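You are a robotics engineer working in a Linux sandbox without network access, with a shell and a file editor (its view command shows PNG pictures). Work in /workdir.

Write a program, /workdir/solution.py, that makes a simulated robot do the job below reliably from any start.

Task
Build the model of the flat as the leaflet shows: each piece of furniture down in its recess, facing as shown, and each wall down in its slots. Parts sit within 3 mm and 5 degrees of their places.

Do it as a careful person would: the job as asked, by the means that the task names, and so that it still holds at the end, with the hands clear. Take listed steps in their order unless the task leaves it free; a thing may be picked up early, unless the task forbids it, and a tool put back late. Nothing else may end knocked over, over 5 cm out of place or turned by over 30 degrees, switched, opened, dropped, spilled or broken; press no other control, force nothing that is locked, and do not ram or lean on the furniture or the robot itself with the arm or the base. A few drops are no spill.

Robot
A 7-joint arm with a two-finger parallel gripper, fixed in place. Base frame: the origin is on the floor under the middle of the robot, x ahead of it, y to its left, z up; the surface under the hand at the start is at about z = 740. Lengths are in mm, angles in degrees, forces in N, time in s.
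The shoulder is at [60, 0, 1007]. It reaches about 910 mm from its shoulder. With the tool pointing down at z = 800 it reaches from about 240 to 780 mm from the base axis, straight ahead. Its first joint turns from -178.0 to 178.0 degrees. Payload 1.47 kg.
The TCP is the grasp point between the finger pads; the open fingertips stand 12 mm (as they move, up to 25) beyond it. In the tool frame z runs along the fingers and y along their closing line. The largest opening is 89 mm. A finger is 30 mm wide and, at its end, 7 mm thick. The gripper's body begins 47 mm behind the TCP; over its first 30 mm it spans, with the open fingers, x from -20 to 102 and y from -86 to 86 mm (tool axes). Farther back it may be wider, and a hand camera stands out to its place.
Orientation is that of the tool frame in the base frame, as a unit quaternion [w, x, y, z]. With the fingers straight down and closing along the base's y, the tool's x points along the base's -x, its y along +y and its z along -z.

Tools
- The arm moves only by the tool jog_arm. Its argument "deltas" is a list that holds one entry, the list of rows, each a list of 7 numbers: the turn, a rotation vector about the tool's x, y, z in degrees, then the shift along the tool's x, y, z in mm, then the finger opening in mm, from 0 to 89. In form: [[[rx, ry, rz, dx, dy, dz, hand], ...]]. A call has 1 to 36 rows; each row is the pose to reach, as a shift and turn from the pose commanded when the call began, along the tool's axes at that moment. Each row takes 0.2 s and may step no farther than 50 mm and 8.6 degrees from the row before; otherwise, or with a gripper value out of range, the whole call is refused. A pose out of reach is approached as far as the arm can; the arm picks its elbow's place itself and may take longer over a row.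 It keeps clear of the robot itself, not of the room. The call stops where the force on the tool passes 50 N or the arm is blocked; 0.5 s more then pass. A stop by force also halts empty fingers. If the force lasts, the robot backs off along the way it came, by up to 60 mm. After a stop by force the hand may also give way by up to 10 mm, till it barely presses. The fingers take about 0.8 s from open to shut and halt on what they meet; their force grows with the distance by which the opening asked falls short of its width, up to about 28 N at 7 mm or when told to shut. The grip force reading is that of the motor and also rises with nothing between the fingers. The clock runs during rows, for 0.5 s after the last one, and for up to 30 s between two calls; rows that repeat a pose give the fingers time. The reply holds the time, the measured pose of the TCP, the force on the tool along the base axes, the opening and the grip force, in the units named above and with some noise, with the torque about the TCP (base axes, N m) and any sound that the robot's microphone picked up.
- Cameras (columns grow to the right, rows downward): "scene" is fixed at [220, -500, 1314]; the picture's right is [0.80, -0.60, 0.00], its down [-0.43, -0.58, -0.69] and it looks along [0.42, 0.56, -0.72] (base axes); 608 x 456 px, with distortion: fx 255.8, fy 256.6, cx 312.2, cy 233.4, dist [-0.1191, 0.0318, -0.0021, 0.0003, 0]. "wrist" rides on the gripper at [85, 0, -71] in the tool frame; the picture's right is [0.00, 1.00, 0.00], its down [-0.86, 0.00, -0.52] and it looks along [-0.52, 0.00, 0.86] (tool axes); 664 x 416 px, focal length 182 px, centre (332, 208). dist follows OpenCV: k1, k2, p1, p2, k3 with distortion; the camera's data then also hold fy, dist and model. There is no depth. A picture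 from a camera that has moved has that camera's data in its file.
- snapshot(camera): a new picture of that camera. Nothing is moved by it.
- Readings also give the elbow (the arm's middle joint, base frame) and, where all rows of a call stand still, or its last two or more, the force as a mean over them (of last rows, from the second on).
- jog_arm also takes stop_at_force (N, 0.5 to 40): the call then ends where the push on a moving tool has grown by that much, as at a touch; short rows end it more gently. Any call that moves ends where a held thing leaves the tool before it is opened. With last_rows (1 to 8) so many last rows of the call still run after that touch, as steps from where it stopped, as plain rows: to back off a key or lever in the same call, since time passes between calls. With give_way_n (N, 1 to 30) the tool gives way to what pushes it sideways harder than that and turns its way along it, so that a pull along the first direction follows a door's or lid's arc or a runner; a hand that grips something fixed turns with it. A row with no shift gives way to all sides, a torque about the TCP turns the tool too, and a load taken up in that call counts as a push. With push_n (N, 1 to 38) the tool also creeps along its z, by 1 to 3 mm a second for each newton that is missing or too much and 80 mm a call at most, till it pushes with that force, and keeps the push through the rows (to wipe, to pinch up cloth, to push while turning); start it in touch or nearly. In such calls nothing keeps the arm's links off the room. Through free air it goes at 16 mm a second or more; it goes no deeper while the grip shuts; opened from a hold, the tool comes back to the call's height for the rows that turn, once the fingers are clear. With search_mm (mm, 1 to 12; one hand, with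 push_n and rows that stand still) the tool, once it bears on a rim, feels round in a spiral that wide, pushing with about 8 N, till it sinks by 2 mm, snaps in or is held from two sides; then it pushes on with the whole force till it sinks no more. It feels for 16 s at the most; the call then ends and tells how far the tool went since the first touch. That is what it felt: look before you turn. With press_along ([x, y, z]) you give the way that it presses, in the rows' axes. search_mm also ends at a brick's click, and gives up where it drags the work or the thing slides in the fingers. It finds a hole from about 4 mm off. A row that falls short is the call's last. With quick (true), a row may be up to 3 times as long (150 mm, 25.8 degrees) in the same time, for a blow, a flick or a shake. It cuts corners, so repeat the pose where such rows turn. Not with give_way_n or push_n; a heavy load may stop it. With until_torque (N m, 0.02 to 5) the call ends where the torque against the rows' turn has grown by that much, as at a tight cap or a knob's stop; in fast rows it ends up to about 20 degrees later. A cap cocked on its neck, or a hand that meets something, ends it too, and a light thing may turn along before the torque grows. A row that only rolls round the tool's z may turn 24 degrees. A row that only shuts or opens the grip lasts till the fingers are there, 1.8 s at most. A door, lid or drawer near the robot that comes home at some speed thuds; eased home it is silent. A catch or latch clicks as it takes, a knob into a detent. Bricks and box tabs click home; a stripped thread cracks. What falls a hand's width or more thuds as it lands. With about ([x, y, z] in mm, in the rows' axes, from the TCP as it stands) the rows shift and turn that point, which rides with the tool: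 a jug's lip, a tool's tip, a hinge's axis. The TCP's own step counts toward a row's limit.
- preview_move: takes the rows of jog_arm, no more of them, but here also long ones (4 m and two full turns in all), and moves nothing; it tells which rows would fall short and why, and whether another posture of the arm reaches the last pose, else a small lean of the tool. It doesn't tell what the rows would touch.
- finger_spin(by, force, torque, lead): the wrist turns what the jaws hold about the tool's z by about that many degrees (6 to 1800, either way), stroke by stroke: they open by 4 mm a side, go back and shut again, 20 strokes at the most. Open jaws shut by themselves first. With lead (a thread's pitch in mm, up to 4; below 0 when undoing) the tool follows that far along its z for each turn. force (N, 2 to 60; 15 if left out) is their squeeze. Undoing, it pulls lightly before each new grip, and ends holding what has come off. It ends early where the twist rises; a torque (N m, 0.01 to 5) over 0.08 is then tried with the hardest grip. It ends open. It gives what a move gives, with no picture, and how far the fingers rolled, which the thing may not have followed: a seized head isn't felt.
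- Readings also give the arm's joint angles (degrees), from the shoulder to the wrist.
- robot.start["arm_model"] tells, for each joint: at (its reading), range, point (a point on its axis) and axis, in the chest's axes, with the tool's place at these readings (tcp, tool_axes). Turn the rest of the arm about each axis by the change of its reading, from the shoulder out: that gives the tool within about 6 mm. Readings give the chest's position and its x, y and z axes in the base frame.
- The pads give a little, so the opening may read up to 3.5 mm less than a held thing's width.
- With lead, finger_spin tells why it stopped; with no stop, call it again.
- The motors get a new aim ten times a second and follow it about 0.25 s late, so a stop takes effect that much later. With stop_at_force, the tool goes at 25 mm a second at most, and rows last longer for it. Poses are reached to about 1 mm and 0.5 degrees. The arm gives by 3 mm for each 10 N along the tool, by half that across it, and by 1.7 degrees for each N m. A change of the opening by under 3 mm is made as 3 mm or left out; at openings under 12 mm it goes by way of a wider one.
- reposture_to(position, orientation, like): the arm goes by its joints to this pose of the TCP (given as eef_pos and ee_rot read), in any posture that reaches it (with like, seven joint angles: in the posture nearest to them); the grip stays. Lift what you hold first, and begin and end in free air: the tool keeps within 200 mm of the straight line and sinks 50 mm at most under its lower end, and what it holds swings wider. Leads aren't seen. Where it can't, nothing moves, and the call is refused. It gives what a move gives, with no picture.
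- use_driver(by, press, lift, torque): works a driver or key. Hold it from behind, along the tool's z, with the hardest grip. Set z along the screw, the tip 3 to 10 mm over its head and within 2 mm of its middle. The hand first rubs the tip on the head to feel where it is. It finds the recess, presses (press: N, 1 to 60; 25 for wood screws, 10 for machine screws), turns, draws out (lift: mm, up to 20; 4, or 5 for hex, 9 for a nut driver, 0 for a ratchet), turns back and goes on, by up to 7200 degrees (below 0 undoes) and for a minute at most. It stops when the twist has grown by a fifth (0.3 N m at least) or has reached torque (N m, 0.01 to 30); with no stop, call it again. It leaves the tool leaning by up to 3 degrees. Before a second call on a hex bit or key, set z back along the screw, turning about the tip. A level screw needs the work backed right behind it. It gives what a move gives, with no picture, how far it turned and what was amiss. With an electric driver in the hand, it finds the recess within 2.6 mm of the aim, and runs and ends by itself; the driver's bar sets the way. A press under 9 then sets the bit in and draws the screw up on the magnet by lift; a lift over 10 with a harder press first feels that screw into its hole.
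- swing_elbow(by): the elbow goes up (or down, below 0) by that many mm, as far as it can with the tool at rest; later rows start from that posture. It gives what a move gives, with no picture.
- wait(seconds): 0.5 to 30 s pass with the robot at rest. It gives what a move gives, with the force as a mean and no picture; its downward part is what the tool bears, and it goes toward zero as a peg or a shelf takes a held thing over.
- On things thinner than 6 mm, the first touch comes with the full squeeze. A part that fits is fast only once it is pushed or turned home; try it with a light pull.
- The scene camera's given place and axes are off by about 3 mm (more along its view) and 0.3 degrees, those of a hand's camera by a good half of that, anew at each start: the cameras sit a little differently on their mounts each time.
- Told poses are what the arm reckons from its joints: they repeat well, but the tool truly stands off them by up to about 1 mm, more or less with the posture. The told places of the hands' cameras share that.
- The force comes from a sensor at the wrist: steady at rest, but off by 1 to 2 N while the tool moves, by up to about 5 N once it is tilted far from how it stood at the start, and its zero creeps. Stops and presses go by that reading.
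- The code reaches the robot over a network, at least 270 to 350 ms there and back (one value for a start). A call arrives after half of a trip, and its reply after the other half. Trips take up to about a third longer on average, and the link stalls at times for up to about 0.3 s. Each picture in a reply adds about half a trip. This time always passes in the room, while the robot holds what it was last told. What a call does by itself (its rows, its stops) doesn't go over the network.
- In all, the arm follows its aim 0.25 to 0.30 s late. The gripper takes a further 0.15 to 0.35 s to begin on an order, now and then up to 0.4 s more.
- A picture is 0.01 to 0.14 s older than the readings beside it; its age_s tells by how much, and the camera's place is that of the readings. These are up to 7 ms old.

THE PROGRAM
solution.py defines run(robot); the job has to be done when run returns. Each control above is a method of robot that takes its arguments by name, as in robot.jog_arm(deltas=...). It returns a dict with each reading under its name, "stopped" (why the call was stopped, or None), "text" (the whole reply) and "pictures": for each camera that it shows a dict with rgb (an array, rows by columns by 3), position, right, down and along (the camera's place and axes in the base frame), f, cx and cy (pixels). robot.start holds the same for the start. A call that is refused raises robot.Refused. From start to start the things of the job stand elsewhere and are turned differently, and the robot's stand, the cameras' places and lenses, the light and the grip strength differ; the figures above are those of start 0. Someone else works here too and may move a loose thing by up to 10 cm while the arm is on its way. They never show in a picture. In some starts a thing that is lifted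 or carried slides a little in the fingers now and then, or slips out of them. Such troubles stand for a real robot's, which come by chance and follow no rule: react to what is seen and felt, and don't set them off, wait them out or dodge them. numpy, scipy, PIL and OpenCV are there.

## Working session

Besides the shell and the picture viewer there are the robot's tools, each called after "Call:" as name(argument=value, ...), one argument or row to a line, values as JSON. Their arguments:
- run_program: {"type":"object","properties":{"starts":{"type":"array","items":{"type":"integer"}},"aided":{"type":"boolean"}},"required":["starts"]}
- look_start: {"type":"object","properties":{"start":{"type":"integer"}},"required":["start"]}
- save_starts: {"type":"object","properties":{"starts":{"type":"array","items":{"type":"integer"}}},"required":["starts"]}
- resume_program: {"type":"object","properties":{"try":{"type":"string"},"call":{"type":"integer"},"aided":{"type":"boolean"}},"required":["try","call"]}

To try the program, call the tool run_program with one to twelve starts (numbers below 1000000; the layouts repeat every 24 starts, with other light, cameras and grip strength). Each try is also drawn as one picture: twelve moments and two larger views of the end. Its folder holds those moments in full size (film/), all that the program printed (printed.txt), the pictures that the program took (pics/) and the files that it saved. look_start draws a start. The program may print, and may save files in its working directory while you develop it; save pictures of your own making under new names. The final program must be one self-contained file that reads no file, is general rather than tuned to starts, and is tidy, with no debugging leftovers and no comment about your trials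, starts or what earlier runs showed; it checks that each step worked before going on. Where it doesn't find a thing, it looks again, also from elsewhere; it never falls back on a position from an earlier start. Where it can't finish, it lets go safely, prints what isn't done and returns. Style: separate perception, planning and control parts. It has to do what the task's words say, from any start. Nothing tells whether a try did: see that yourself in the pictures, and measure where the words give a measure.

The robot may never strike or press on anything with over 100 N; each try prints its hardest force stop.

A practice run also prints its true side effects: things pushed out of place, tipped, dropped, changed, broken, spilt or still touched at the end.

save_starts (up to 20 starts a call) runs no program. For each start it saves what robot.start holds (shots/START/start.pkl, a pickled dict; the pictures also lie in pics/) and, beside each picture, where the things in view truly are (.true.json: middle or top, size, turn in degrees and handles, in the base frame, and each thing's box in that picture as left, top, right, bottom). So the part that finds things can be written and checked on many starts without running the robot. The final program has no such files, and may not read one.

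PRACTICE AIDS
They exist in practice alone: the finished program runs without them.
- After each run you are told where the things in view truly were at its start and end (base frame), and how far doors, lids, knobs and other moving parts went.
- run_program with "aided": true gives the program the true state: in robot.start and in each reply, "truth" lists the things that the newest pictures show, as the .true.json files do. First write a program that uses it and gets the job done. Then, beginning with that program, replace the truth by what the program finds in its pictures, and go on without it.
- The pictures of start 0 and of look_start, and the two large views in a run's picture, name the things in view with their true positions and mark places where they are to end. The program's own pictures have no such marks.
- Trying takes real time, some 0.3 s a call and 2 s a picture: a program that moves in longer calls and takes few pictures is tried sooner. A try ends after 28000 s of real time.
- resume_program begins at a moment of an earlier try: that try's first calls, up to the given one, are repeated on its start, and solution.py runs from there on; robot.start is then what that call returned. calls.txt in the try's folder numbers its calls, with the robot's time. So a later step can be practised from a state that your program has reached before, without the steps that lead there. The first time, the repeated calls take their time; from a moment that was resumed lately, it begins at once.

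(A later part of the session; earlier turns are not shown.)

```bash
cd /workdir; cat src/g_job.py
```

```text
# ======================================================================================
# The job: getting about and looking
# ======================================================================================

SURFACE_HEIGHT = 740.0
SURVEY_SPOTS = [(-330, 0), (90, 200), (290, 130), (480, 130), (480, -100), (290, -100), (100, -150)]
FURTHER_SPOTS = [(400, 330), (-500, -100), (-500, 150), (-330, 300), (-100, -170), (-80, 190), (560, 20), (380, 20)]


class Scout:
    """Moves the hand about the table and keeps the scene up to date."""

    def __init__(self, arm):
        self.arm, self.scene, self.tone, self.hold = arm, None, None, None
        self.faced, self.fallen = set(), set()

    def load(self):
        """What the hand carries, in the tool's frame."""
        return Boxes() if self.hold is None else self.hold.part.shape.blocks.at(self.hold.pose)

    def travel(self, goal, more=Boxes()):
        """Tells whether there was a way to the goal."""
        arm = self.arm
        legs = route(arm.aim, arm.joints, goal, hand_boxes(arm.opening) + self.load(), self.scene.obstacles() + more)
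        for straight, pose in legs or []:
            if not (arm.go(pose) if straight else arm.reposture(pose)):
                raise Trouble(f"the arm stopped on its way: {arm.stopped}")
        return legs is not None

    def look(self):
        view = self.arm.look()
        self.tone = balance(view, self.tone)
        return view

    def look_at(self, points, distance, wish, *without):
        """A view of the points, or None where there is no place to look from."""
        unsure = self.scene.unsure()
        for tool in itertools.islice(lookouts(points, distance, self.scene, wish, self.arm.joints, *without), 8):
            if self.travel(tool, unsure):
                return self.look()
        return None

    def look_down_on(self, spots, distance=290):
        views = [self.look_at(carry(self.scene.table, [[x, y, 0]]), distance, from_above) for x, y in spots]
        return [view for view in views if view is not None]

    def find_the_plate(self):
        height = SURFACE_HEIGHT - TABLE_TOP
        for camera, swing in [("scene", 0), ("wrist", 0), ("scene", 50), ("wrist", -50), ("wrist", -50)]:
            if swing:
                self.arm.reposture(turn(z=swing) @ self.arm.aim)
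            view = self.arm.look(camera)
            match, plate = find_plate(view, height)
            if match > 0.65:
                self.tone = table_tone(view, plate)
                balance(view, self.tone)
                self.scene = Scene(plate, plate, find_leaflet([view], plate))
                return
        raise Trouble("the plate isn't to be seen")

    def feel_the_plate(self):
        """The height of the plate's top, from a touch with the shut fingers."""
        spot = carry(self.scene.plate, [-30, 0, tip_reach(0)])
        tool = tool_pose(spot, np.degrees(np.arctan2(spot[1], spot[0])))
        self.arm.set_opening(0)
        height = None
        if self.travel(raised(tool, 70)):
            if not self.arm.go(raised(tool, -10), stop_at_force=3):
                height = self.arm.pose[2, 3] - tip_reach(0)
            self.arm.go(raised(tool, 70))
        self.arm.set_opening(WIDEST)
        return height

    def calibrate(self):
        """Looks at the plate from all round, for its pose and for the camera's on the hand."""
        scene, views = self.scene, []
        for yaw, slant, distance in [(180, 25, 270), (250, 30, 230), (290, 10, 280), (0, 25, 260), (90, 10, 230)]:
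            wish = from_side((scene.plate @ turn(z=yaw))[:3, 0], slant)
            views.append(self.look_at(scene.plate[None, :3, 3], distance, wish))
        views = [view for view in views if view is not None]
        self.tone = np.median([table_tone(view, scene.plate) for view in views], axis=0)
        for view in views:
            self.tone = balance(view, self.tone)
        scene.plate = fit_pose(PLATE, scene.plate, views, [0.01, 0.01, 3, 8, 8, 0.01], windows=(8, 6, 4, 2)).pose
        scene.leaflet = find_leaflet(views, scene.plate)
        fits = [(view, fit_pose(PLATE, scene.plate, [view], [1, 1, 1, 5, 5, 5])) for view in views]
        fits = [(view, fit) for view, fit in fits if fit.count > 200 and fit.share > 0.7]
        if len(fits) < 2:
            raise Trouble("the plate doesn't look as the leaflet shows")
        height = self.feel_the_plate()
        self.arm.mount, scene.plate = calibrate_mount(
            [view for view, _ in fits], [inverse(view.pose) @ fit.pose for view, fit in fits], height)
        log("mount", untwist(self.arm.mount), len(fits), "felt", height, "plate", untwist(scene.plate)[2:], "leaflet", untwist(inverse(scene.plate) @ scene.leaflet)[2:5])
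        scene.table = scene.plate
        for view in views:
            view.pose = view.told @ self.arm.mount
        return views

    def survey(self):
        self.find_the_plate()
        scene, views = self.scene, self.calibrate()
        for spots in (SURVEY_SPOTS, FURTHER_SPOTS):
            if len(scene.loose) < len(PARTS):
                views += self.look_down_on(spots)
                if scene.rack is None:
                    self.note_the_rack(views)
                spot(FURNITURE, views, scene, WHOLE_TABLE)
        scene.surveyed = True
        log("missing", [p.name for p in PARTS if p not in scene.loose])

    def note_the_rack(self, views):
        """Finds the rack, and which wall stands where in it."""
        scene = self.scene
        sighting = find_rack(views, scene, WHOLE_TABLE, RACK_ROWS)
        if sighting is None or sighting.score < 0.55:
            return
        scene.rack = sighting.pose
        sides = [self.look_at(carry(scene.rack, [[0, 30 * side, 100]]), 220, from_side(side * scene.rack[:3, 1], 25))
                 for side in (1, -1)]
        scene.racked = sort_walls(WALLS, scene.rack, RACK_ROWS, views + [view for view in sides if view])
        for part, place in scene.racked.items():
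            scene.note(part, scene.rack @ place)
        log("walls", [(p.name[:5], *np.round(untwist(scene.racked[p])[[2, 4]]).tolist()) for p in WALLS])

    def find_the_rack_again(self, views, area):
        scene = self.scene
        rows = [(part.shape.size[0], place[1, 3]) for part, place in scene.racked.items()]
        sighting = find_rack(views, scene, area, rows)
        if sighting is not None and sighting.score > 0.6:
            rack = sighting.pose
            if rack[:3, 0] @ scene.rack[:3, 0] < 0:
                rack = rack @ shift(y=2 * np.mean(rows, axis=0)[1]) @ turn(z=180)
            scene.rack = rack
            for part, place in scene.racked.items():
                scene.note(part, rack @ place)

    def seek(self, part):
        """Looks for a part: round where it was last seen, then all over the table."""
        scene, views = self.scene, []
        x, y, _ = carry(inverse(scene.table), scene.lost.get(part, scene.plate)[:3, 3])
        self.faced.discard(part)
        for spots, area in [([(x - 50, y + 30), (x + 50, y - 50)], (x - 220, x + 220, y - 220, y + 220)),
                            ([(0, 0)] + SURVEY_SPOTS, WHOLE_TABLE), (FURTHER_SPOTS, WHOLE_TABLE)]:
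            views += self.look_down_on(spots, 250)
            if part in scene.racked:
                self.find_the_rack_again(views, area)
                if part in scene.loose:
                    scene.note(part, slide_along(part.shape, scene.loose[part], views[-2:], scene.screens(part)))
            elif part.is_wall and scene.rack is None:
                self.note_the_rack(views)
            elif part in self.fallen or spots is FURTHER_SPOTS:
                self.fallen.add(part)
                spot([part], views, scene, area, ALL_WAYS, (False, True))
            else:
                spot([part], views, scene, area)
            if part in scene.loose:
                log("  found again", part.name, untwist(scene.loose[part]))
                return
        raise Trouble(f"the {part.name} isn't to be found")

    def sight(self, part, views):
        """Fits a loose part to fresh views, of which the last has to show it."""
        scene = self.scene
        pose, screens = scene.loose[part], scene.screens(part)
        slack = STANDING if part in scene.racked else RESTING if scene.on_table(part, pose) else NEARLY
        windows = (10, 6, 4, 2, 1.5) if part.is_wall else (4, 3, 2, 1.5)
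        sighting = examine(part.shape, pose, views[-1:], screens, slack, windows)
        log("  sight", untwist(inverse(scene.loose[part]) @ sighting.pose), sighting.edges, sighting.colours)
        if sighting.score < 0.55 and sighting.edges < 0.7:
            scene.lose(part, pose)
            raise Trouble(f"the {part.name} isn't where it was")
        if len(views) > 1 and not (part.is_wall or part.handles or len(part.turns) > 1):
            same, other = (examine(part.shape, spun(part.shape, sighting.pose, yaw), views, screens) for yaw in (0, 180))
            log("  ways", same.score, other.score)
            sighting = other if other.score > same.score + 0.03 else sighting
        moved = displacement(part.shape, scene.loose[part], sighting.pose)
        scene.note(part, sighting.pose)
        if moved > 10:
            raise Trouble(f"the {part.name} isn't quite where it was")

    def check_surroundings(self, view):
        scene = self.scene
        gone = [part for part in FURNITURE if part in scene.loose and has_gone(part, scene, view)]
        for part in gone:
            scene.lose(part, scene.loose[part])
        if gone:
            raise Trouble(f"the {gone[0].name} has been moved")

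    def check_facing(self, part):
        """Tells the front of a plain cabinet, and which end is up, by its handles."""
        scene, (end, front, top), height = self.scene, part.shape.high, part.handles[0][1]
        plain = []
        for side in (-1, 1):
            pose = scene.loose[part]
            face = carry(pose, [[x, side * (front + 1), z] for x in (-end, end) for z in (height - 28, height + 8)])
            view = self.look_at(face, 170, squarely_from(side * pose[:3, 1]), part)
            if view is None:
                continue
            self.sight(part, [view])
            shown = handles_show(part, scene.loose[part], view, scene.screens(part))
            log("  handles", side, shown)
            if shown is not None and shown[0] > 5:
                over = abs(shown[1] - (top - height)) < abs(shown[1] - height) and part in self.fallen
                pose = spun(part.shape, scene.loose[part], 180 * (side > 0))
                scene.note(part, pose @ shift(z=top) @ turn(y=180) if over else pose)
                self.faced.add(part)
                return
            if shown is not None and shown[0] < 3.5:
                plain.append(side)
        if len(plain) == 1 and part not in self.fallen:
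            scene.note(part, spun(part.shape, scene.loose[part], 180 * (plain[0] < 0)))
            self.faced.add(part)


# ======================================================================================
# The job: handling the parts
# ======================================================================================

ATTEMPTS = 10
HOVER = 8.0
NUDGES = [(0, 0), (0, 0), (1.5, 0), (-1.5, 0), (0, 1.2), (0, -1.2), (3, 0), (-3, 0)]


class Builder(Scout):
    """Takes the parts one by one and seats them."""

    def __init__(self, arm):
        super().__init__(arm)
        self.move, self.origin, self.setbacks = None, None, 0

    def pick(self, move):
        arm, scene, part = self.arm, self.scene, move.part
        rise = hover_height(part, scene.loose[part], scene.loose[part] @ move.approach, move.opening)
        high = perch(raised(scene.loose[part] @ move.approach, rise), scene.plate[2, 3] + 125)
        if high is None or not self.travel(high, scene.unsure()):
            raise Trouble(f"there is no way to the {part.name}")
        views = [self.look()]
        self.check_surroundings(views[0])
        self.sight(part, views)
        arm.ask = move.opening
        if not arm.go(raised(scene.loose[part] @ move.approach, rise), stop_at_force=4):
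            raise Trouble(f"the hand met something over the {part.name}")
        arm.set_opening(move.opening)
        views.append(self.look())
        self.check_surroundings(views[1])
        self.sight(part, views)
        if not arm.go(scene.loose[part] @ move.approach, stop_at_force=4):
            raise Trouble(f"the hand met something at the {part.name}")
        arm.set_opening(move.width - 9)
        log("  grip", arm.opening, "of", move.width, arm.force, "tilt", 180 - lean(arm.pose), move.grip[:3, 3])
        self.origin, screens = scene.loose[part], scene.screens(part)
        scene.lose(part, self.origin)
        if not -4 < arm.opening - move.width < 2.5 + 0.5 * move.skew:
            raise Trouble(f"the fingers missed the {part.name}")
        if move.skew > 1:
            stood = inverse(arm.pose) @ self.origin
            arm.follow(line(arm.aim, raised(arm.aim, 15), 5) + [raised(arm.aim, 15)] * 3)
            view = self.look()
            in_hand = turned_pose(part, [stood, squared(stood, part)], view, screens)
        else:
            view = self.look()
            in_hand = squared(inverse(view.tool) @ gripped_pose(part, self.origin, views + [view], screens), part)
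        scene.forget(part)
        self.hold, self.move, self.setbacks = Hold(part, in_hand, arm.opening, view, screens), move, 0
        if not arm.go(raised(arm.aim, 45), step=12):
            raise Trouble(f"lifting the {part.name} failed: {arm.stopped}")

    def withdraw(self):
        """Opens a little, rises clear of everything and opens wide."""
        arm, things = self.arm, self.scene.obstacles()
        if arm.ask < arm.opening - 3:
            arm.set_opening(arm.opening + 7)
        self.hold = None
        rise = next((up for up in range(0, 150, 10) if min(
            hand_boxes(opening).at(raised(arm.aim, up)).gap(things, 25) for opening in (arm.opening, WIDEST)) > 20), 150)
        if rise:
            arm.go(raised(arm.aim, rise), step=15)
        arm.set_opening(WIDEST)

    def check_hold(self):
        """A view, in which the held part has been seen in the fingers."""
        view = self.look()
        if not self.hold.update(view, self.scene.screens()):
            self.setbacks += 1
            raise Trouble(f"the {self.hold.part.name} doesn't sit well in the fingers")
        return view

    def take_aim(self):
        """The plate's pose as the hand's camera sees it from here."""
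        view, scene = self.check_hold(), self.scene
        plate = locate_plate([view], scene, self.load().at(view.tool))
        if plate is None:
            raise Trouble("the plate isn't where it was")
        scene.plate = level(plate, scene.plate[2, 3])
        return plate

    def insert(self, seat, depth):
        """Lowers the held part into this pose, giving way to the rim. Tells whether it got in."""
        arm, tool = self.arm, seat @ inverse(self.hold.pose)

        def height():
            return (arm.pose - tool)[2, 3]

        arm.follow(line(arm.aim, raised(tool, depth + HOVER), 3) + [raised(tool, depth + HOVER)] * 2)
        hanging, give = arm.force, np.zeros(3)
        for _ in range(5):
            arm.go(shift(*give) @ raised(tool, -4), step=1.3, stop_at_force=5)
            touch = height()
            log("  insert", round(touch, 1), untwist(inverse(seat) @ arm.pose @ self.hold.pose), arm.force - hanging)
            if touch < 1.2:
                return True
            arm.follow([shift(*give) @ raised(tool, touch - 2)] * 4)
            push = (arm.force - hanging) * [1, 1, 0]
            log("  press", round(height(), 1), arm.force - hanging)
            if touch - height() < 0.7 and (np.linalg.norm(push) < 1 or height() < depth - 3.5):
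                break
            give = np.clip(give + np.clip(push / 4, -0.7, 0.7), -1.5, 1.5)
            arm.follow([shift(*give) @ raised(tool, height() + 0.3)] * 2)
        if height() < depth - 3.5:
            return True
        arm.go(raised(arm.aim, HOVER + max(0, depth - height())), step=3)
        return False

    def feel_way_in(self, find_seat, depth):
        """Tries the seat, and then places a little to each side of it."""
        for along, across in NUDGES:
            seat, sideways = find_seat(), unit(self.arm.aim[:3, 1] * [1, 1, 0])
            if self.insert(shift(*(along * np.cross(sideways, UP) + across * sideways)) @ seat, depth):
                return
        raise Trouble(f"the {self.hold.part.name} doesn't go in")

    def seat(self):
        arm, scene, part, seat = self.arm, self.scene, self.move.part, self.move.seat
        side, height = way_in(part, seat, scene)

        def above(plate, up):
            return plate @ shift(*side, part.depth + up) @ seat @ inverse(self.hold.pose)

        if not self.travel(above(scene.plate, height)):
            raise Trouble(f"there is no way to the {part.name}'s place")
        plate = self.take_aim()
        if not (arm.go(above(plate, height)) and arm.go(above(plate, HOVER), stop_at_force=4)):
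            raise Trouble(f"the {part.name} met something on its way down")
        self.feel_way_in(lambda: self.take_aim() @ seat, part.depth)
        scene.seated[part] = seat
        scene.racked.pop(part, None)
        self.withdraw()
        self.check_seat(part)

    def check_seat(self, part):
        scene, seat = self.scene, self.scene.plate @ self.scene.seated[part]
        if part.is_wall:
            outward = seat[:3, 1] * np.sign((seat - scene.plate)[:3, 3] @ seat[:3, 1])
            view = self.look_at(carry(seat, [[0, 0, 85]]), 220, either_side(outward, 35), part)
        else:
            view = self.look()
        if view is not None and not self.confirm(part, [view]):
            raise Trouble(f"the {part.name} isn't down in its place")

    def confirm(self, part, views):
        """Whether the views show a part still seated. If not, the scene is put right."""
        scene = self.scene
        sighting, down = examine_seat(part, scene.plate @ scene.seated[part], views, scene)
        if down or sighting.pixels < 200:
            return True
        if sighting.score > 0.5:
            scene.note(part, sighting.pose)
        else:
            scene.lose(part, sighting.pose)
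            self.fallen.add(part)
        return False

    def put_down(self, goal):
        arm, scene, part = self.arm, self.scene, self.hold.part
        if not self.travel(raised(goal @ inverse(self.hold.pose), 45)):
            raise Trouble(f"there is no way to put the {part.name} down")
        view = self.look()
        self.hold.update(view, scene.screens())
        if self.setbacks < 2:
            self.check_surroundings(view)
        tool = goal @ inverse(self.hold.pose)
        arm.go(raised(tool, 45))
        if part in scene.racked:
            self.feel_way_in(lambda: goal, RACK_DEPTH)
        elif arm.go(raised(tool, 6), stop_at_force=4):
            arm.go(raised(tool, -6), step=1.5, stop_at_force=4)
        log("  put down", untwist(inverse(goal) @ arm.pose @ self.hold.pose))
        scene.note(part, goal)
        self.withdraw()
        if part.is_wall:
            scene.lose(part, goal)

    def step(self, part):
        """Does the next thing that brings this part nearer to its seat."""
        scene = self.scene
        if self.hold is None:
            for lost in [other for other in PARTS if other in scene.lost and other is not part]:
                try:
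                    self.seek(lost)
                except Trouble:
                    scene.forget(lost)
            if part not in scene.loose:
                self.seek(part)
            if part.handles and part not in self.faced and turns_left(part.shape, scene.loose[part]) == 0:
                self.check_facing(part)
            ready = turns_left(part.shape, scene.loose[part]) == 0 and (part in self.faced or not part.handles)
            move = plan_next(part, scene, ready)
            if move is None:
                raise Trouble(f"the {part.name} can't be reached")
            log("  move", move.part.name, "seat" if move.seat is not None else "aside", round(move.cost, 1))
            self.pick(move)
        if self.setbacks >= 2:
            self.put_down(self.origin)
        elif self.move.seat is None:
            self.put_down(self.move.goal)
        else:
            self.seat()

    def recover(self):
        """After a step that failed: gets the hand clear, and finds out whether it still holds."""
        arm, scene = self.arm, self.scene
        if self.hold is not None:
            arm.rest(4)
            if arm.opening > min(self.hold.opening, self.move.width) - 3:
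                self.setbacks += 1
                underside = self.load().at(arm.aim).corners()[:, 2].min()
                arm.go(raised(arm.aim, max(0, scene.plate[2, 3] + 30 - underside)), step=12)
                return
            scene.lose(self.hold.part, arm.pose @ self.hold.pose)
            scene.racked.pop(self.hold.part, None)
            self.fallen.add(self.hold.part)
        self.withdraw()

    def let_go(self):
        """Sets down what the hand still holds, where it was taken from or else where it is."""
        if self.hold is not None:
            self.setbacks = 2
            self.attempt(self.put_down, self.origin)
        if self.hold is not None:
            self.attempt(self.arm.go, raised(self.arm.aim, -250), stop_at_force=4)
            self.scene.lose(self.hold.part, self.arm.pose @ self.hold.pose)
            self.attempt(self.withdraw)

    def attempt(self, action, *arguments, **options):
        """Tells whether the action went through."""
        try:
            action(*arguments, **options)
            return True
        except Trouble as trouble:
            log("TROUBLE", trouble)
            return False

    def install(self, part):
        for _ in range(ATTEMPTS):
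            if part in self.scene.seated:
                return
            log(part.name)
            if not self.attempt(self.step, part) and not self.attempt(self.recover):
                self.attempt(self.recover)
        self.let_go()

    def inspect(self, parts):
        """Looks at the model from all round, for parts that aren't down in their places."""
        scene, centre = self.scene, carry(self.scene.plate, [[0, 0, 90]])
        wishes = [from_side((scene.plate @ turn(z=yaw))[:3, 0], 30) for yaw in (215, 325)] + [from_above]
        views = [view for view in (self.look_at(centre, 240, wish) for wish in wishes) if view is not None]
        for part in parts:
            if views and part in scene.seated:
                log(part.name)
                self.confirm(part, views)

    def build(self):
        self.survey()
        for parts in (FURNITURE, WALLS):
            for _ in range(2):
                for part in parts:
                    self.install(part)
                self.attempt(self.inspect, parts)
                if all(part in self.scene.seated for part in parts):
                    break


def run(robot):
    builder = Builder(Arm(robot))
    builder.build()
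    print("not seated:", [part.name for part in PARTS if part not in builder.scene.seated])
```

```bash
cd /workdir; cat src/d_spotting.py src/d_scene.py
```

```text
# ======================================================================================
# Perception: the parts, loose, held and seated
# ======================================================================================

UPRIGHT = (np.eye(4),)
ALL_WAYS = (np.eye(4), turn(x=90), turn(x=-90), turn(y=90), turn(y=-90), turn(x=180))


def examine_both_ways(shape, pose, views, screens, slack=RESTING):
    return max((examine(shape, spun(shape, pose, yaw), views, screens, slack) for yaw in (0, 180)),
               key=lambda sighting: sighting.score)


def candidates(parts, views, scene, area, ways, on_plate):
    """Sightings of the parts on the table or on the plate, each with its part."""
    screens = scene.screens()
    if on_plate:
        frame, floor, slack = scene.plate, 0, PROPPED
        area = np.repeat(PLATE_SIZE[:2], 2) * [-0.5, 0.5, -0.5, 0.5]
    else:
        frame, floor, slack = scene.table, TABLE_TOP, RESTING
    ground = Ground(views, frame, area, screens)
    return [(examine_both_ways(part.shape, pose, views, screens, slack), part)
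            for part, way in itertools.product(parts, ways) if not (part.handles and way[2, 2] < -0.5)
            for pose in search(part.shape, resting(part.shape, way), ground, floor, screens, 4)]


def spot(parts, views, scene, area, ways=UPRIGHT, on_plate=(False,), least=0.55):
    """Adds to the scene those of the parts that the views show in an area, the surest first."""
    while views:
        missing = [part for part in parts if part not in scene.poses()]
        found = [pair for where in on_plate for pair in candidates(missing, views, scene, area, ways, where)]
        log("   spot", [(p.name[-6:], round(s.edges, 2), round(s.colours, 2), round(s.pixels)) for s, p in sorted(found, key=lambda q: -q[0].score)[:6]])
        found = sorted([pair for pair in found if pair[0].score > least and pair[0].pixels > 120],
                       key=lambda pair: -pair[0].score)
        known = len(scene.loose)
        for sighting, part in found:
            if (part not in scene.loose and sighting.score > found[0][0].score - 0.12
                    and part.shape.hull.at(sighting.pose).gap(scene.parts(), 1) > -2):
                scene.note(part, sighting.pose)
        if len(scene.loose) == known:
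            return


def has_gone(part, scene, view):
    """Whether the view shows the part's place, and shows it without the part."""
    match, pixels = colour_match(part.shape, scene.loose[part], [view], scene.screens(part))
    return pixels > 250 and match < 0.35


def find_rack(views, scene, area, rows):
    """The pose of the rack, from the tops of the walls in those of its rows that are full."""
    tops = Shape([("slate", -length / 2, length / 2, y - 3, y + 3, 99, 100) for length, y in rows], step=3.0)
    screens = scene.parts(*scene.racked) + PLATE.hull.at(scene.plate)
    ground = Ground(views, scene.table, area, screens)
    poses = [examine(tops, pose, views, screens, STANDING, (6, 4, 3)).pose
             for pose in search(tops, np.eye(4), ground, TABLE_TOP + RACK_LIFT, screens, 3)]
    sightings = [examine(tops, slide_to_ends(rows, pose, views, screens), views, screens, STANDING) for pose in poses]
    return max(sightings, key=lambda sighting: sighting.score, default=None)


def slide_to_ends(rows, pose, views, screens, reach=40):
    """Shifts walls, each (length, y), lengthwise till their dark tops end as in the pictures."""
    offsets, evidence = np.arange(-reach, reach + 1), 0
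    for length, y in rows:
        xs = np.arange(-length / 2 - reach, length / 2 + reach) + 0.5
        points = carry(pose, np.c_[xs, 0 * xs + y, 0 * xs + 100.1])
        dark, weight = 0 * xs, 1e-3
        for view in views:
            tones = read_pixels(view.tones, view.project(points))
            sharp = view.sees(points, screens) * (200 / np.linalg.norm(points - view.eye, axis=1)) ** 4
            dark += sharp * (likeness(tones, "slate") - 0.55)
            weight += sharp
        evidence += np.convolve(dark / weight, np.ones(int(length)), "valid")
    return pose @ shift(x=offsets[np.argmax(evidence - 0.02 * np.abs(offsets))])


def slide_along(shape, pose, views, screens, reach=30):
    """Shifts a single wall lengthwise to where the views bear it out best."""
    return max((pose @ shift(x=offset) for offset in sorted(range(-reach, reach + 1), key=abs)),
               key=lambda trial: tally(shape, trial, views, screens))


def openings_match(part, pose, views, screens):
    """How well a wall's doors and windows are where the pictures show them."""
    x, z = np.meshgrid(spread(part.shape.low[0] + 3, part.shape.high[0] - 3, 3), spread(30, 86, 4))
    points = np.c_[x.ravel(), 0 * x.ravel(), z.ravel()]
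    colours, total, weight = part.shape.colour_at(points), 0.0, 1e-6
    for view in views:
        eye = carry(inverse(pose), view.eye)
        face = carry(pose, points + [0, 3 * np.sign(eye[1]), 0])
        seen = view.sees(face, screens)
        if seen.any():
            tones = read_pixels(view.tones, view.project(face[seen]))
            white, pane = likeness(tones, "white", True), likeness(tones, "pane", True)
            area = abs(eye[1]) / np.linalg.norm(eye - points[seen], axis=1) ** 3 * 1e5
            total += area @ np.select([colours[seen] == "pane", colours[seen] == ""],
                                      [pane - white, 1 - pane - 2 * white], 0)
            weight += area.sum()
    return total / weight


def sort_walls(walls, rack, rows, views):
    """Which of the walls stands in which row of the rack, and which way round."""
    boards = [Boxes.spanning((-length / 2, length / 2, y - 3, y + 3, 0, 100)).at(rack) for length, y in rows]
    matches, poses = np.full((len(rows), len(walls)), -9.0), {}
    for (i, (length, y)), (j, part) in itertools.product(enumerate(rows), enumerate(walls)):
        if part.shape.size[0] == length:
            others = sum(boards[:i] + boards[i + 1:], Boxes())
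            ways = [rack @ shift(y=y) @ turn(z=yaw) for yaw in (0, 180)]
            matches[i, j], poses[i, j] = max(((openings_match(part, pose, views, others), pose) for pose in ways),
                                             key=lambda option: option[0])
    return {walls[j]: inverse(rack) @ poses[i, j] for i, j in zip(*linear_sum_assignment(-matches))}


def handles_show(part, pose, view, screens):
    """How clearly handles stand out on the long face that is turned to the camera, and at
    what height. None where that face isn't seen well."""
    across, height = np.array(part.handles)[:, 0], part.handles[0][1]
    (end, front, top), eye = part.shape.high, carry(inverse(pose), view.eye)
    lowest = min(z for z in (height, top - height) if z > 20) - 4
    xs, zs = spread(2 - end, end - 2, 0.7), np.arange(lowest - 20, height + 4.1, 0.5)
    x, z = np.meshgrid(xs, zs)
    points = carry(pose, np.stack([x, np.full_like(x, np.sign(eye[1]) * (front + 0.7)), z], -1))
    if (abs(eye[1]) - front < 0.3 * np.linalg.norm(eye - height * UP)
            or not view.sees(points[::4, ::4].reshape(-1, 3), screens).all()):
        return None
    face, offsets = read_pixels(np.float32(view.rgb), view.project(points)), np.abs(xs[:, None] - across).min(1)
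    contrast = ndimage.uniform_filter1d(face[:, offsets < 4].mean(1) - face[:, offsets > 6].mean(1), 5, axis=0)
    plain = zs < lowest - 4
    size = np.linalg.norm(contrast - np.median(contrast[plain], axis=0), axis=1)
    best = np.argmax(size * (zs > lowest))
    return size[best] / (1 + size[plain].mean()), zs[best]


def locate_plate(views, scene, held):
    """The plate's exact pose in these views, or None where it isn't about where it was."""
    screens = (scene.parts() + held).grown(1.5) + scene.stands()
    best = Fit(scene.plate)
    for x, y in [(0, 0), (3, 0), (-3, 0), (0, 3), (0, -3), (5, 5), (-5, 5), (5, -5), (-5, -5)]:
        fit = fit_pose(PLATE, scene.plate @ shift(x, y), views, [0.4, 0.4, 1, 3, 3, 1], screens, (4, 3, 2, 1.5))
        if fit.share > best.share + 0.05:
            best = fit
        if best.share > 0.85 or fit.count < 40:
            break
    log("  plate", untwist(inverse(scene.plate) @ best.pose), best.count, best.share)
    if best.count < 40:
        return scene.plate if best.share > 0.5 or best.count < 15 else None
    return best.pose if best.share > 0.6 else None


def gripped_pose(part, pose, views, screens):
    """The pose of a part that has just been gripped. The views from the way down tell its
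    height, and the last one how the pads have shifted it."""
    if not part.is_wall:
        pose = examine(part.shape, pose, views, screens, (0.01, 0.01, 1, 2, 2, 1), (3, 2, 1.5)).pose
    log("  parallax z", pose[2, 3])
    return examine(part.shape, pose, views[-1:], screens, (0.01, 0.01, 2, 2, 2, 0.01), (3, 2, 1.5)).pose


def turned_pose(part, guesses, view, screens):
    """The pose in the hand of a part that was gripped askew, and may have turned in the fingers."""
    sightings = [examine(part.shape, view.tool @ guess, [view], screens, PROPPED) for guess in guesses]
    log("  turned", [(round(s.edges, 2), untwist(inverse(view.tool @ g) @ s.pose)) for s, g in zip(sightings, guesses)])
    return inverse(view.tool) @ max(sightings, key=lambda sighting: sighting.score).pose


# The ways in which a part may slide between the pads, the plainest first: how far it may turn
# and shift in the tool's frame, and from which steps (x, z, turn) to start looking.
SLIDES = [
    ((0.05, 0.05, 0.1, 0.05, 0.2, 6), [(0, z, 0) for z in (0, 3, 6, 10, 15)]),
    ((0.05, 0.05, 0.1, 4, 0.2, 0.05), [(0, 0, 0)]),
    ((0.05, 4, 0.1, 4, 0.2, 6), list(itertools.product((0, -4, 4), (0, 6), (0, -7, 7, -15, 15)))),
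]


class Hold:
    """A part in the hand: its pose in the tool's frame, kept up to date from the wrist camera."""

    def __init__(self, part, pose, opening, view, screens):
        self.part, self.pose, self.opening = part, pose, opening
        self.outline = as_seen(part.shape, view.tool @ pose, view, screens)
        log("  hold ref", len(self.outline.edge_points))

    def update(self, view, screens):
        """Follows a slide between the pads. Tells whether the part is still to be seen there."""
        outline, count = self.outline, len(self.outline.edge_points)
        if count < 15:
            return True
        best = (tally(outline, view.tool @ self.pose, [view], screens), view.tool @ self.pose)
        for slack, steps in SLIDES:
            starts = [view.tool @ shift(x, 0, z) @ turn(y=angle) @ self.pose for x, z, angle in steps]
            poses = [fit_pose(outline, start, [view], slack, screens, frame=view.tool).pose for start in starts]
            other = max(((tally(outline, pose, [view], screens), pose) for pose in poses), key=lambda pair: pair[0])
            if other[0] > best[0] + 7 + 0.05 * count:
                log("  SLID", untwist(inverse(view.tool) @ other[1] @ inverse(self.pose))[[1, 3, 5]], best[0], other[0])
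                best = other
        log("  hold", best[0], "of", count)
        if best[0] < 0.1 * count:
            return False
        fit = fit_pose(outline, best[1], [view], (0.03, 0.01, 0.3, 0.01, 0.5, 0.01), screens, (2, 1.5), view.tool)
        self.pose = inverse(view.tool) @ fit.pose
        return True


def examine_seat(part, seat, views, scene):
    """A sighting of a part about its seat, and whether it is down in it."""
    shape, screens = part.shape, scene.screens(part)
    down = examine(shape, seat, views, screens, (1 if part.is_wall else 0.01, 0.01, 2, 2, 2, 0.01))
    tilts = [(0, 0), (0, 2), (0, -2)] if part.is_wall else [(0, 0), (10, 0), (-10, 0), (0, 4), (0, -4)]
    up = max((examine(shape, raised(seat, part.depth / (2 if any(tilt) else 1)) @ turn(*tilt), views, screens, PROPPED)
              for tilt in tilts), key=lambda sighting: sighting.edges)
    rise = carry(inverse(seat) @ up.pose, shape.hull.corners()[::2])[:, 2].max()
    offset = np.linalg.norm(carry(down.pose - seat, shape.hull.centres[0]))
    log("  seated", round(offset, 1), down.edges, down.colours, round(down.pixels), "up", round(rise, 1), up.edges)
    if up.edges > down.edges + 0.1 and rise > 3:
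        return up, False
    return down, offset < 3.5 and (down.edges > 0.55 or down.score > 0.43)


# ======================================================================================
# Perception: what is known of the table
# ======================================================================================

TABLE_AREA = (-630, 630, -215, 485)
WHOLE_TABLE = (-660, 660, -260, 480)
TABLE_TOP = -PLATE_SIZE[2]
ROOM = Boxes.spanning((*TABLE_AREA, TABLE_TOP - 40, TABLE_TOP), (-900, 900, 490, 600, -100, 900),
                      (690, 800, -900, 600, -100, 900))


@dataclass
class Scene:
    """Where things are. The table's frame is where the plate stood at first.

    A part is loose (with its pose), seated (with its pose on the plate), lost (with the pose
    in which it was last seen), in the hand, or not seen yet.
    """
    table: np.ndarray
    plate: np.ndarray
    leaflet: np.ndarray = None
    rack: np.ndarray = None
    loose: dict = field(default_factory=dict)
    seated: dict = field(default_factory=dict)
    lost: dict = field(default_factory=dict)
    racked: dict = field(default_factory=dict)
    surveyed: bool = False

    def poses(self):
        return {**self.loose, **{part: self.plate @ seat for part, seat in self.seated.items()}}

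    def note(self, part, pose):
        """The part lies loose in this pose."""
        self.forget(part)
        self.loose[part] = pose

    def lose(self, part, pose):
        self.forget(part)
        self.lost[part] = pose

    def forget(self, part):
        for known in (self.loose, self.seated, self.lost):
            known.pop(part, None)

    def on_table(self, part, pose):
        """Whether the part rests squarely on the table in this pose."""
        underside = carry(inverse(self.table) @ pose, part.shape.hull.corners())[:, 2].min()
        return abs(underside - TABLE_TOP) < 3 and np.abs(pose[2, :3]).max() > 0.999

    def parts(self, *without):
        return sum((part.shape.blocks.at(pose) for part, pose in self.poses().items()
                    if part not in without), Boxes())

    def stands(self):
        return sum((boxes.at(pose) for boxes, pose in [(LEAFLET_BULK, self.leaflet), (RACK, self.rack)]
                    if pose is not None), Boxes())

    def floors(self):
        return ROOM.at(self.table) + PLATE.hull.at(self.plate)

    def screens(self, *without):
        """What may hide a thing from a camera."""
        return self.parts(*without) + self.stands() + PLATE.hull.grown(-0.05).at(self.plate)

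    def obstacles(self):
        lost = [part.shape.blocks.at(pose) for part, pose in self.lost.items()]
        return sum(lost, self.parts() + self.stands() + self.floors())

    def unsure(self):
        """Where things may stand that haven't been seen yet, or have been moved since."""
        if not self.surveyed:
            return (Boxes.spanning((*TABLE_AREA, TABLE_TOP, TABLE_TOP + 110)).at(self.table)
                    + LEAFLET_BULK.grown(15).at(self.leaflet))
        floor = self.table[2, 3] + TABLE_TOP
        return Boxes.spanning(*[np.c_[pose[:2, 3] - 110, pose[:2, 3] + 110].ravel().tolist()
                                + [floor, floor + part.shape.size[2] - 12]
                                for part, pose in {**self.loose, **self.lost}.items() if not part.is_wall])
```

```bash
cd /workdir; cat src/c_vision.py src/d_finding.py
```

```text
# ======================================================================================
# Perception: pictures, and poses from edges
# ======================================================================================

class View:
    """A picture with its camera. A wrist picture also knows the hand that stands in it."""

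    def __init__(self, picture):
        self.rgb = np.asarray(picture["rgb"], np.uint8)
        self.light = (self.rgb / np.float32(255)) ** 2.2
        self.told = shift(*picture["position"])
        axes = np.array([picture["right"], picture["down"], picture["along"]], float).T
        self.told[:3, :3] = Rotation.from_matrix(axes).as_matrix()
        self.pose = self.told
        self.focal = np.array([picture["f"], picture.get("fy", picture["f"])], float)
        self.centre = np.array([picture["cx"], picture["cy"]], float) - 0.5
        self.distortion = np.array(picture.get("dist", np.zeros(5)), float)
        self.tool, self.hand, self.tones = None, Boxes(), None

    def put_on_hand(self, opening, mount):
        self.tool, self.pose = self.told @ inverse(CAMERA), self.told @ mount
        self.hand = hand_outline(opening).at(self.tool)

    @property
    def eye(self):
        return self.pose[:3, 3]

    def project(self, points):
        """The pixels of these points; far outside the picture for those behind the camera."""
        local = (points - self.eye) @ self.pose[:3, :3]
        ahead = local[..., 2] > 0.3 * np.linalg.norm(local, axis=-1)
        flat = local[..., :2] / np.where(ahead, local[..., 2], 1e9)[..., None]
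        if self.distortion.any():
            k1, k2, p1, p2, k3 = self.distortion
            x, y = flat[..., 0], flat[..., 1]
            r2 = x * x + y * y
            gain = 1 + r2 * (k1 + r2 * (k2 + r2 * k3))
            flat = np.stack([x * gain + 2 * p1 * x * y + p2 * (r2 + 2 * x * x),
                             y * gain + 2 * p2 * x * y + p1 * (r2 + 2 * y * y)], -1)
        return np.where(ahead[..., None], flat * self.focal + self.centre, -1e4)

    def frames(self, pixels, margin=2):
        size = np.array(self.rgb.shape[1::-1])
        return ((pixels > margin) & (pixels < size - 1 - margin)).all(-1)

    def sees(self, points, screens):
        """Which points lie in the picture, hidden neither by the screens nor by the hand."""
        seen = self.frames(self.project(points))
        seen[seen] = ~(screens + self.hand).hide(points[seen], self.eye)
        return seen

    def free(self):
        """1 for the pixels that the hand leaves free, else 0."""
        height, width = self.rgb.shape[:2]
        pixels = np.stack(np.meshgrid(spread(0, width, 8), spread(0, height, 8)), -1)
        rays = np.concatenate([(pixels - self.centre) / self.focal, np.ones_like(pixels[..., :1])], -1)
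        hidden = self.hand.hide(carry(self.pose, 500 * rays.reshape(-1, 3)), self.eye)
        return cv2.resize(np.float32(~hidden).reshape(rays.shape[:2]), (width, height))


def read_pixels(image, pixels):
    """The image's values at these pixels, in between them too."""
    pixels = np.asarray(pixels, np.float32)
    if pixels.ndim == 2:
        return read_pixels(image, pixels[:, None])[:, 0]
    return cv2.remap(image, pixels[..., 0], pixels[..., 1], cv2.INTER_LINEAR,
                     borderMode=cv2.BORDER_REPLICATE)


@dataclass
class Fit:
    """A pose that was fitted to edges: how many were in view and what share of them agree."""
    pose: np.ndarray
    count: int = 0
    share: float = 0.0


def find_edges(view, shape, pose, screens, window):
    """Looks across each visible edge of the shape for the edge in the picture.

    Gives which edge points are in view, their pixel normals, the pixels found and their weights.
    """
    points = carry(pose, shape.edge_points)
    seen = view.sees(points, screens + shape.blocks.grown(-0.05).at(pose))
    points, axes = points[seen], pose[:3, :3].T
    pixels = view.project(points)
    along = view.project(points + 0.1 * shape.edge_ways[seen] @ axes) - pixels
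    stretch = np.linalg.norm(along, axis=1) / 0.1
    along = unit(along)
    normals = along[:, ::-1] * [1, -1]
    if not len(points):
        return seen, normals, pixels, np.zeros(0)
    offsets = np.arange(-2 * window - 4, 2 * window + 5) / 2
    lines = pixels[:, None] + offsets[:, None] * normals[:, None]
    profile = sum(read_pixels(view.light, lines + k * along[:, None]) for k in (-1, 0, 1)) / 3
    slope = 2 * ndimage.gaussian_filter1d(profile, 1.0, axis=1, order=1, mode="nearest")
    lighter = view.project(points + 0.1 * shape.edge_light[seen] @ axes) - pixels
    sign = np.sign((lighter * normals).sum(1))[:, None]
    strength = np.where(sign == 0, np.sqrt((slope ** 2).mean(2)), sign * slope.mean(2))
    inner = strength[:, 1:-1]
    peaks = (inner >= strength[:, :-2]) & (inner > strength[:, 2:]) & (inner > 0)
    peaks &= np.abs(offsets[1:-1]) <= window
    contrast = np.abs(strength) * 116 / (profile.mean(2) + 0.003) ** 0.55
    appeal = peaks * np.sqrt(contrast[:, 1:-1]) * np.exp(-0.5 * (offsets[1:-1] / window) ** 2)
    best, rows = appeal.argmax(1) + 1, np.arange(len(points))
    before, top, after = (strength[rows, best + k] for k in (-1, 0, 1))
    found = offsets[best] + 0.25 * (before - after) / np.minimum(before - 2 * top + after, -1e-9)
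    weights = peaks.any(1) * np.minimum(1, stretch / 0.8) / (1 + 36 / (contrast[rows, best] ** 2 + 1e-3))
    return seen, normals, pixels + found[:, None] * normals, weights


def tally(shape, pose, views, screens):
    """How many of the shape's edge points the views bear out, less those that they don't."""
    weights = np.concatenate([find_edges(view, shape, pose, screens, 1)[3] for view in views])
    return 2 * (weights > 0.15).sum() - len(weights)


def as_seen(shape, pose, view, screens):
    """The shape with just those edge points that the view bears out, each moved to where it shows."""
    seen, _, pixels, weights = find_edges(view, shape, pose, screens, 1.5)
    depths = carry(inverse(view.pose) @ pose, shape.edge_points[seen])[:, 2:]
    points = np.c_[(pixels - view.centre) / view.focal * depths, depths]
    shape, clear = copy.copy(shape), weights > 0.3
    shape.edge_points = carry(inverse(pose) @ view.pose, points[clear])
    shape.edge_ways, shape.edge_light = shape.edge_ways[seen][clear], shape.edge_light[seen][clear]
    shape.blocks = shape.blocks.grown(-1.5)
    return shape


def fit_pose(shape, pose, views, slack, screens=Boxes(), windows=(5, 3, 2, 1.5), frame=None):
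    """Moves the shape until its edges lie on those in the pictures.

    `slack` tells how far it may be expected to turn about and shift along the axes of `frame`,
    which is its own unless given.
    """
    frame = pose if frame is None else frame
    about = inverse(pose) @ frame
    stiffness = 1 / np.maximum(slack, 1e-3) ** 2
    nudges = [about @ twist(step) @ inverse(about) for step in 0.01 * np.eye(6)]
    for window in windows:
        found = [find_edges(view, shape, pose, screens, window) for view in views]
        weights = np.concatenate([edges[3] for edges in found])
        if len(weights) < 6:
            return Fit(pose)

        def misses(trial):
            return np.concatenate([((view.project(carry(trial, shape.edge_points[seen])) - pixels) * normals).sum(1)
                                   for view, (seen, normals, pixels, _) in zip(views, found)])

        for _ in range(3):
            miss = misses(pose)
            slopes = np.array([misses(pose @ nudge) - miss for nudge in nudges]).T / 0.01
            trust = weights / (1 + (miss / (0.3 * window)) ** 2) ** 2
            normal = slopes.T @ (slopes * trust[:, None]) + np.diag(stiffness)
            pull = slopes.T @ (trust * miss) + stiffness * untwist(inverse(frame) @ pose @ about)
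            pose = pose @ about @ twist(-np.linalg.solve(normal, pull)) @ inverse(about)
    agree = (np.abs(misses(pose)) < 0.8) & (weights > 0.15)
    return Fit(twist(untwist(pose)), len(weights), float(agree.mean()))


def find_plate(view, height):
    """The plate's rough pose and how well it matches, from its pattern of recesses."""
    cell, half = 5.0, 46
    xs, ys = np.arange(-400, 1100, cell), np.arange(-1000, 1000, cell)
    pixels = view.project(np.stack([*np.meshgrid(xs, ys), np.full((len(ys), len(xs)), height)], -1))
    grey = cv2.GaussianBlur(view.rgb.mean(2).astype(np.float32), (0, 0), 0.8)
    ground = np.where(view.frames(pixels), read_pixels(grey, pixels), np.float32(grey.mean()))
    fine = np.arange(-half * cell, half * cell + 1)
    pattern = cv2.GaussianBlur(PLATE.brightness(*np.meshgrid(fine, fine)), (0, 0), cell / 2)
    x, y = np.meshgrid(fine[::int(cell)], fine[::int(cell)])
    best = (-1.0, None)
    for yaw in range(0, 360, 3):
        local = np.stack([x, y], -1) @ turn(z=yaw)[:2, :2]
        mask = (np.abs(local) < np.divide(PLATE_SIZE[:2], 2)).all(2).astype(np.float32)
        kernel = read_pixels(pattern, local + half * cell)
        kernel = (kernel - kernel[mask > 0].mean()) * mask
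        energy = cv2.filter2D(ground ** 2, -1, mask) - cv2.filter2D(ground, -1, mask) ** 2 / mask.sum()
        match = (cv2.filter2D(ground, -1, kernel / np.linalg.norm(kernel))
                 / np.sqrt(np.maximum(energy, 0) + 25 * mask.sum()))
        row, column = np.unravel_index(match.argmax(), match.shape)
        if match[row, column] > best[0]:
            best = (float(match[row, column]), shift(xs[column], ys[row], height) @ turn(z=yaw))
    return best


def calibrate_mount(views, sightings, height=None):
    """How the wrist camera truly sits on its mount, and the plate's pose.

    Each sighting is the plate's pose in the frame of that view's camera; `height` is that of
    the plate's top where it has been felt.
    """
    first = level(views[0].told @ sightings[0])

    def unpack(numbers):
        return twist(numbers[:6]), first @ shift(*numbers[6:9]) @ turn(z=numbers[9])

    def misses(numbers):
        mount, plate = unpack(numbers)
        rows = [untwist(inverse(plate) @ view.told @ mount @ sighting) / np.repeat([0.06, 0.4], 3)
                for view, sighting in zip(views, sightings)]
        rows.append(numbers[:6] / np.repeat([0.25, 2.0], 3))
        rows.append([0.0 if height is None else (plate[2, 3] - height) / 0.3])
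        return np.concatenate(rows)

    return unpack(least_squares(misses, np.zeros(10), loss="soft_l1").x)


# ======================================================================================
# Perception: finding things by their colours
# ======================================================================================

# A tone is log(red / green), log(blue / green) and log(brightness), counted from the table's.
PALETTE = {
    "table": ((0.0, 0.0, 0.0), (0.08, 0.08, 0.8)),
    "white": ((0.4, 0.23, 1.6), (0.1, 0.1, 0.45)),
    "pale": ((0.4, 0.22, 1.0), (0.1, 0.1, 0.45)),
    "grey": ((0.44, 0.38, -0.1), (0.1, 0.12, 0.5)),
    "slate": ((0.38, 0.29, -1.0), (0.13, 0.13, 0.5)),
    "black": ((0.42, 0.28, -2.2), (0.2, 0.2, 0.9)),
    "blue": ((0.05, 0.6, 0.9), (0.13, 0.11, 0.5)),
    "pane": ((0.0, 0.38, 0.8), (0.11, 0.1, 0.6)),
    "teal": ((-0.6, 0.46, -0.4), (0.25, 0.1, 0.8)),
    "navy": ((-0.2, 1.6, -1.5), (0.3, 0.4, 0.7)),
    "green": ((-1.0, -0.3, -1.2), (0.4, 0.17, 0.7)),
    "yellow": ((0.42, -1.3, -0.5), (0.15, 0.6, 0.7)),
    "oak": ((0.85, -0.7, 0.0), (0.15, 0.4, 0.8)),
    "brown": ((1.17, -0.53, -1.1), (0.18, 0.28, 0.6)),
    "orange": ((1.9, -1.05, -0.6), (0.25, 0.3, 0.6)),
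}
CELL = 3.0


def tones_of(light):
    logs = np.log(light + 0.004)
    return np.stack([logs[..., 0] - logs[..., 1], logs[..., 2] - logs[..., 1], logs.mean(-1)], -1)


def table_tone(view, plate):
    """The table's tone, taken from all round the plate."""
    x, y = np.meshgrid(spread(-230, 230, 6), spread(-200, 200, 6))
    around = (np.abs(x) > PLATE_SIZE[0] / 2 + 10) | (np.abs(y) > PLATE_SIZE[1] / 2 + 10)
    points = carry(plate, np.c_[x[around], y[around], np.full(around.sum(), -PLATE_SIZE[2])])
    points = points[view.sees(points, PLATE.hull.at(plate))]
    return np.median(tones_of(read_pixels(view.light, view.project(points))), axis=0)


def balance(view, reference):
    """Gives the view its tones. Returns the table's tone in it, or the old one without table."""
    tones = tones_of(view.light)
    table = tones[::3, ::3][np.abs(tones[::3, ::3, :2] - reference[:2]).max(2) < 0.12]
    own = np.median(table, axis=0) if len(table) > 600 else reference
    view.tones = tones - own.astype(np.float32)
    return np.r_[reference[:2], own[2]]


def likeness(tones, colour, shaded=False):
    """How well these tones go with the colour, from 0 to 1. Shade dims by much or little."""
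    mean, width = np.array(PALETTE[colour], np.float32)
    if shaded:
        mean[2], width[2] = mean[2] - 1.2, 1.3
    miss = (tones - mean) / width
    if colour in ("slate", "black"):
        miss[..., 2] = np.maximum(miss[..., 2], 0)
    return 1 / (1 + (miss ** 2).sum(-1) ** 2 / 50)


def colour_match(shape, pose, views, screens):
    """How well the shape's faces have their colours, and how many pixels tell."""
    points = carry(pose, shape.face_points)
    normals = shape.face_normals @ pose[:3, :3].T
    screens = screens + shape.blocks.grown(-0.05).at(pose)
    total = pixels = 0.0
    for view in views:
        rays = view.eye - points
        area = (rays * normals).sum(1) / np.linalg.norm(rays, axis=1) ** 3 * (3 * view.focal[0]) ** 2
        seen = area > 0
        seen[seen] = view.sees(points[seen], screens)
        if not seen.any():
            continue
        tones, area = read_pixels(view.tones, view.project(points[seen])), area[seen]
        colours, shaded = shape.face_colours[seen], normals[seen, 2] < 0.5
        for colour, side in set(zip(colours, shaded)):
            these = (colours == colour) & (shaded == side)
            total += likeness(tones[these], colour, side) @ area[these]
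        pixels += area.sum()
    return total / max(pixels, 1e-6), pixels


class Ground:
    """What several views show on level planes over a piece of the table."""

    def __init__(self, views, frame, area, screens):
        self.views, self.frame, self.screens, self.planes = views, frame, screens, {}
        self.xs, self.ys = np.arange(*area[:2], CELL), np.arange(*area[2:], CELL)

    def _plane(self, height):
        if height not in self.planes:
            x, y = np.meshgrid(self.xs, self.ys)
            points = carry(self.frame, np.stack([x, y, np.full_like(x, height)], -1))
            coarse = cv2.resize(points, None, fx=0.25, fy=0.25, interpolation=cv2.INTER_AREA)
            self.planes = {height: []}
            for view in self.views:
                rays = view.eye - coarse
                weight = rays[..., 2] ** 2 / np.linalg.norm(rays / 100, axis=2) ** 5 / 1e4
                weight *= view.sees(coarse.reshape(-1, 3), self.screens).reshape(weight.shape)
                weight = cv2.erode(cv2.resize(weight.astype(np.float32), x.shape[::-1]), np.ones((3, 3)))
                tones = read_pixels(view.tones, view.project(points))
                self.planes[height].append((tones, 1 - likeness(tones, "table"), weight))
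        return self.planes[height]

    def map(self, colour, height):
        """How much of this colour the views see at each place of a plane."""
        plane = self._plane(height)
        total = sum(likeness(tones, colour) * covered * weight for tones, covered, weight in plane)
        return total / (sum(weight for _, _, weight in plane) + 1e-3)

    def pose(self, row, column, height, yaw):
        return self.frame @ shift(self.xs[column], self.ys[row], height) @ turn(z=yaw)


def top_layers(shape, rest):
    """The resting shape from above: for each height and colour a mask, at 1 mm a pixel.

    The rim round the chief layer counts against it.
    """
    points = carry(rest, shape.face_points)
    bare = (shape.face_normals @ rest[2, :3] > 0.5)
    bare[bare] = ~shape.blocks.grown(-0.05).at(rest).hide(points[bare], 1e5 * UP)
    points, colours = points[bare], shape.face_colours[bare]
    half = int(CELL * np.ceil((np.hypot(*points[:, :2].T).max() + 10) / CELL))
    layers, heights = {}, np.round(points[:, 2] / 4) * 4
    for height, colour in sorted(set(zip(heights, colours))):
        mask = np.zeros((2 * half + 1,) * 2, np.float32)
        x, y = np.round(points[(heights == height) & (colours == colour), :2] + half).astype(int).T
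        mask[y, x] = 1
        layers[height, colour] = cv2.dilate(mask, np.ones((3, 3)))
    whole = sum(layers.values())
    inner, outer = (cv2.dilate(whole, cv2.getStructuringElement(cv2.MORPH_ELLIPSE, (size, size))) > 0
                    for size in (5, 15))
    chief = max(layers, key=lambda key: layers[key].sum())
    layers = {key: mask / whole.sum() for key, mask in layers.items()}
    layers[chief] -= 0.6 * (outer & ~inner) / np.float32((outer & ~inner).sum())
    return layers, half


def search(shape, rest, ground, floor, solids, count):
    """The likeliest poses, clear of the solids, of a shape that rests in this way on a floor."""
    layers, half = top_layers(shape, rest)
    maps = {key: ground.map(key[1], floor + key[0]) for key in layers}
    size, yaws = int(2 * half / CELL) + 1, spread(0, 360, min(15, 300 / half))
    best = np.full((len(ground.ys), len(ground.xs)), -1.0, np.float32)
    best_yaw = np.zeros_like(best)
    for yaw in yaws:
        warp = cv2.getRotationMatrix2D((half, half), -yaw, 1 / CELL)
        warp[:, 2] += half / CELL - half
        match = sum(cv2.filter2D(maps[key], -1, CELL ** 2 * cv2.warpAffine(
            cv2.blur(mask, (3, 3)), warp, (size, size)), borderType=cv2.BORDER_REPLICATE)
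            for key, mask in layers.items())
        best_yaw[match > best] = yaw
        best = np.maximum(best, match)
    poses, (x, y) = [], np.meshgrid(ground.xs, ground.ys)
    best[(x < TABLE_AREA[0] + 8) | (x > TABLE_AREA[1] - 8) | (y < TABLE_AREA[2] + 8)] = -1
    for _ in range(5 * count):
        row, column = np.unravel_index(best.argmax(), best.shape)
        if best[row, column] < 0.1 or len(poses) == count:
            break
        local = np.stack([x - x[row, column], y - y[row, column]], -1) @ turn(z=best_yaw[row, column])[:2, :2]
        best[(np.abs(local) < np.abs(rest[:2, :3]) @ shape.size / 2 + 8).all(2)] = -1
        pose = ground.pose(row, column, floor, best_yaw[row, column]) @ rest
        if shape.hull.at(pose).gap(solids, 1) > -5:
            poses.append(pose)
    return poses


@dataclass
class Sighting:
    """Where a part seems to be, how well its edges and colours agree, and how much shows."""
    pose: np.ndarray
    edges: float
    colours: float
    pixels: float

    @property
    def score(self):
        return (self.edges + self.colours) / 2


# How freely a thing may turn about and shift along its level axes and the vertical.
STANDING, RESTING = (0.01, 0.01, 5, 5, 5, 0.01), (0.01, 0.01, 5, 5, 5, 0.3)
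NEARLY, PROPPED = (1, 1, 5, 5, 5, 1), (5, 5, 5, 5, 5, 5)


def examine(shape, pose, views, screens, slack=RESTING, windows=(4, 3, 2, 1.5)):
    """Fits a shape near this pose, and tells how well it goes with the pictures."""
    frame = shift(*carry(pose, shape.hull.centres[0])) @ turn(z=heading(pose))
    fit = fit_pose(shape, pose, views, slack, screens, windows, frame)
    return Sighting(fit.pose, fit.share, *colour_match(shape, fit.pose, views, screens))


def find_leaflet(views, plate):
    """The pose of the leaflet's foot, from where its paper ends and the table begins."""
    x, z = spread(-205, 205, 16), spread(5, 130, 16)
    foot, sides = np.c_[x, 0 * x, 0 * x], np.r_[np.c_[0 * z + 210, 0 * z, z], np.c_[0 * z - 210, 0 * z, z]]
    outward = np.sign(sides) * [7, 0, 0]
    paper = carry(LEAFLET_LEAN, np.r_[foot + 7 * UP, sides - outward])
    table = np.r_[foot - [0, 7, 0], carry(LEAFLET_LEAN, sides + outward)]
    points, signs = np.r_[paper, table], np.repeat([-1, 1], len(paper))
    places = np.array(list(itertools.product(np.arange(-300, 301, 8), np.arange(150, 400, 6), [-PLATE_SIZE[2]])))
    greens = [likeness(view.tones, "table") * view.free() for view in views]
    best = (-np.inf, None)
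    for yaw in np.arange(-30, 31, 2):
        trial = carry(plate, places[:, None] + carry(turn(z=yaw), points))
        match = sum(read_pixels(np.pad(green, 1), view.project(trial) + 1) @ signs
                    for view, green in zip(views, greens))
        if match.max() > best[0]:
            best = (match.max(), plate @ shift(*places[match.argmax()]) @ turn(z=yaw))
    return best[1]
```

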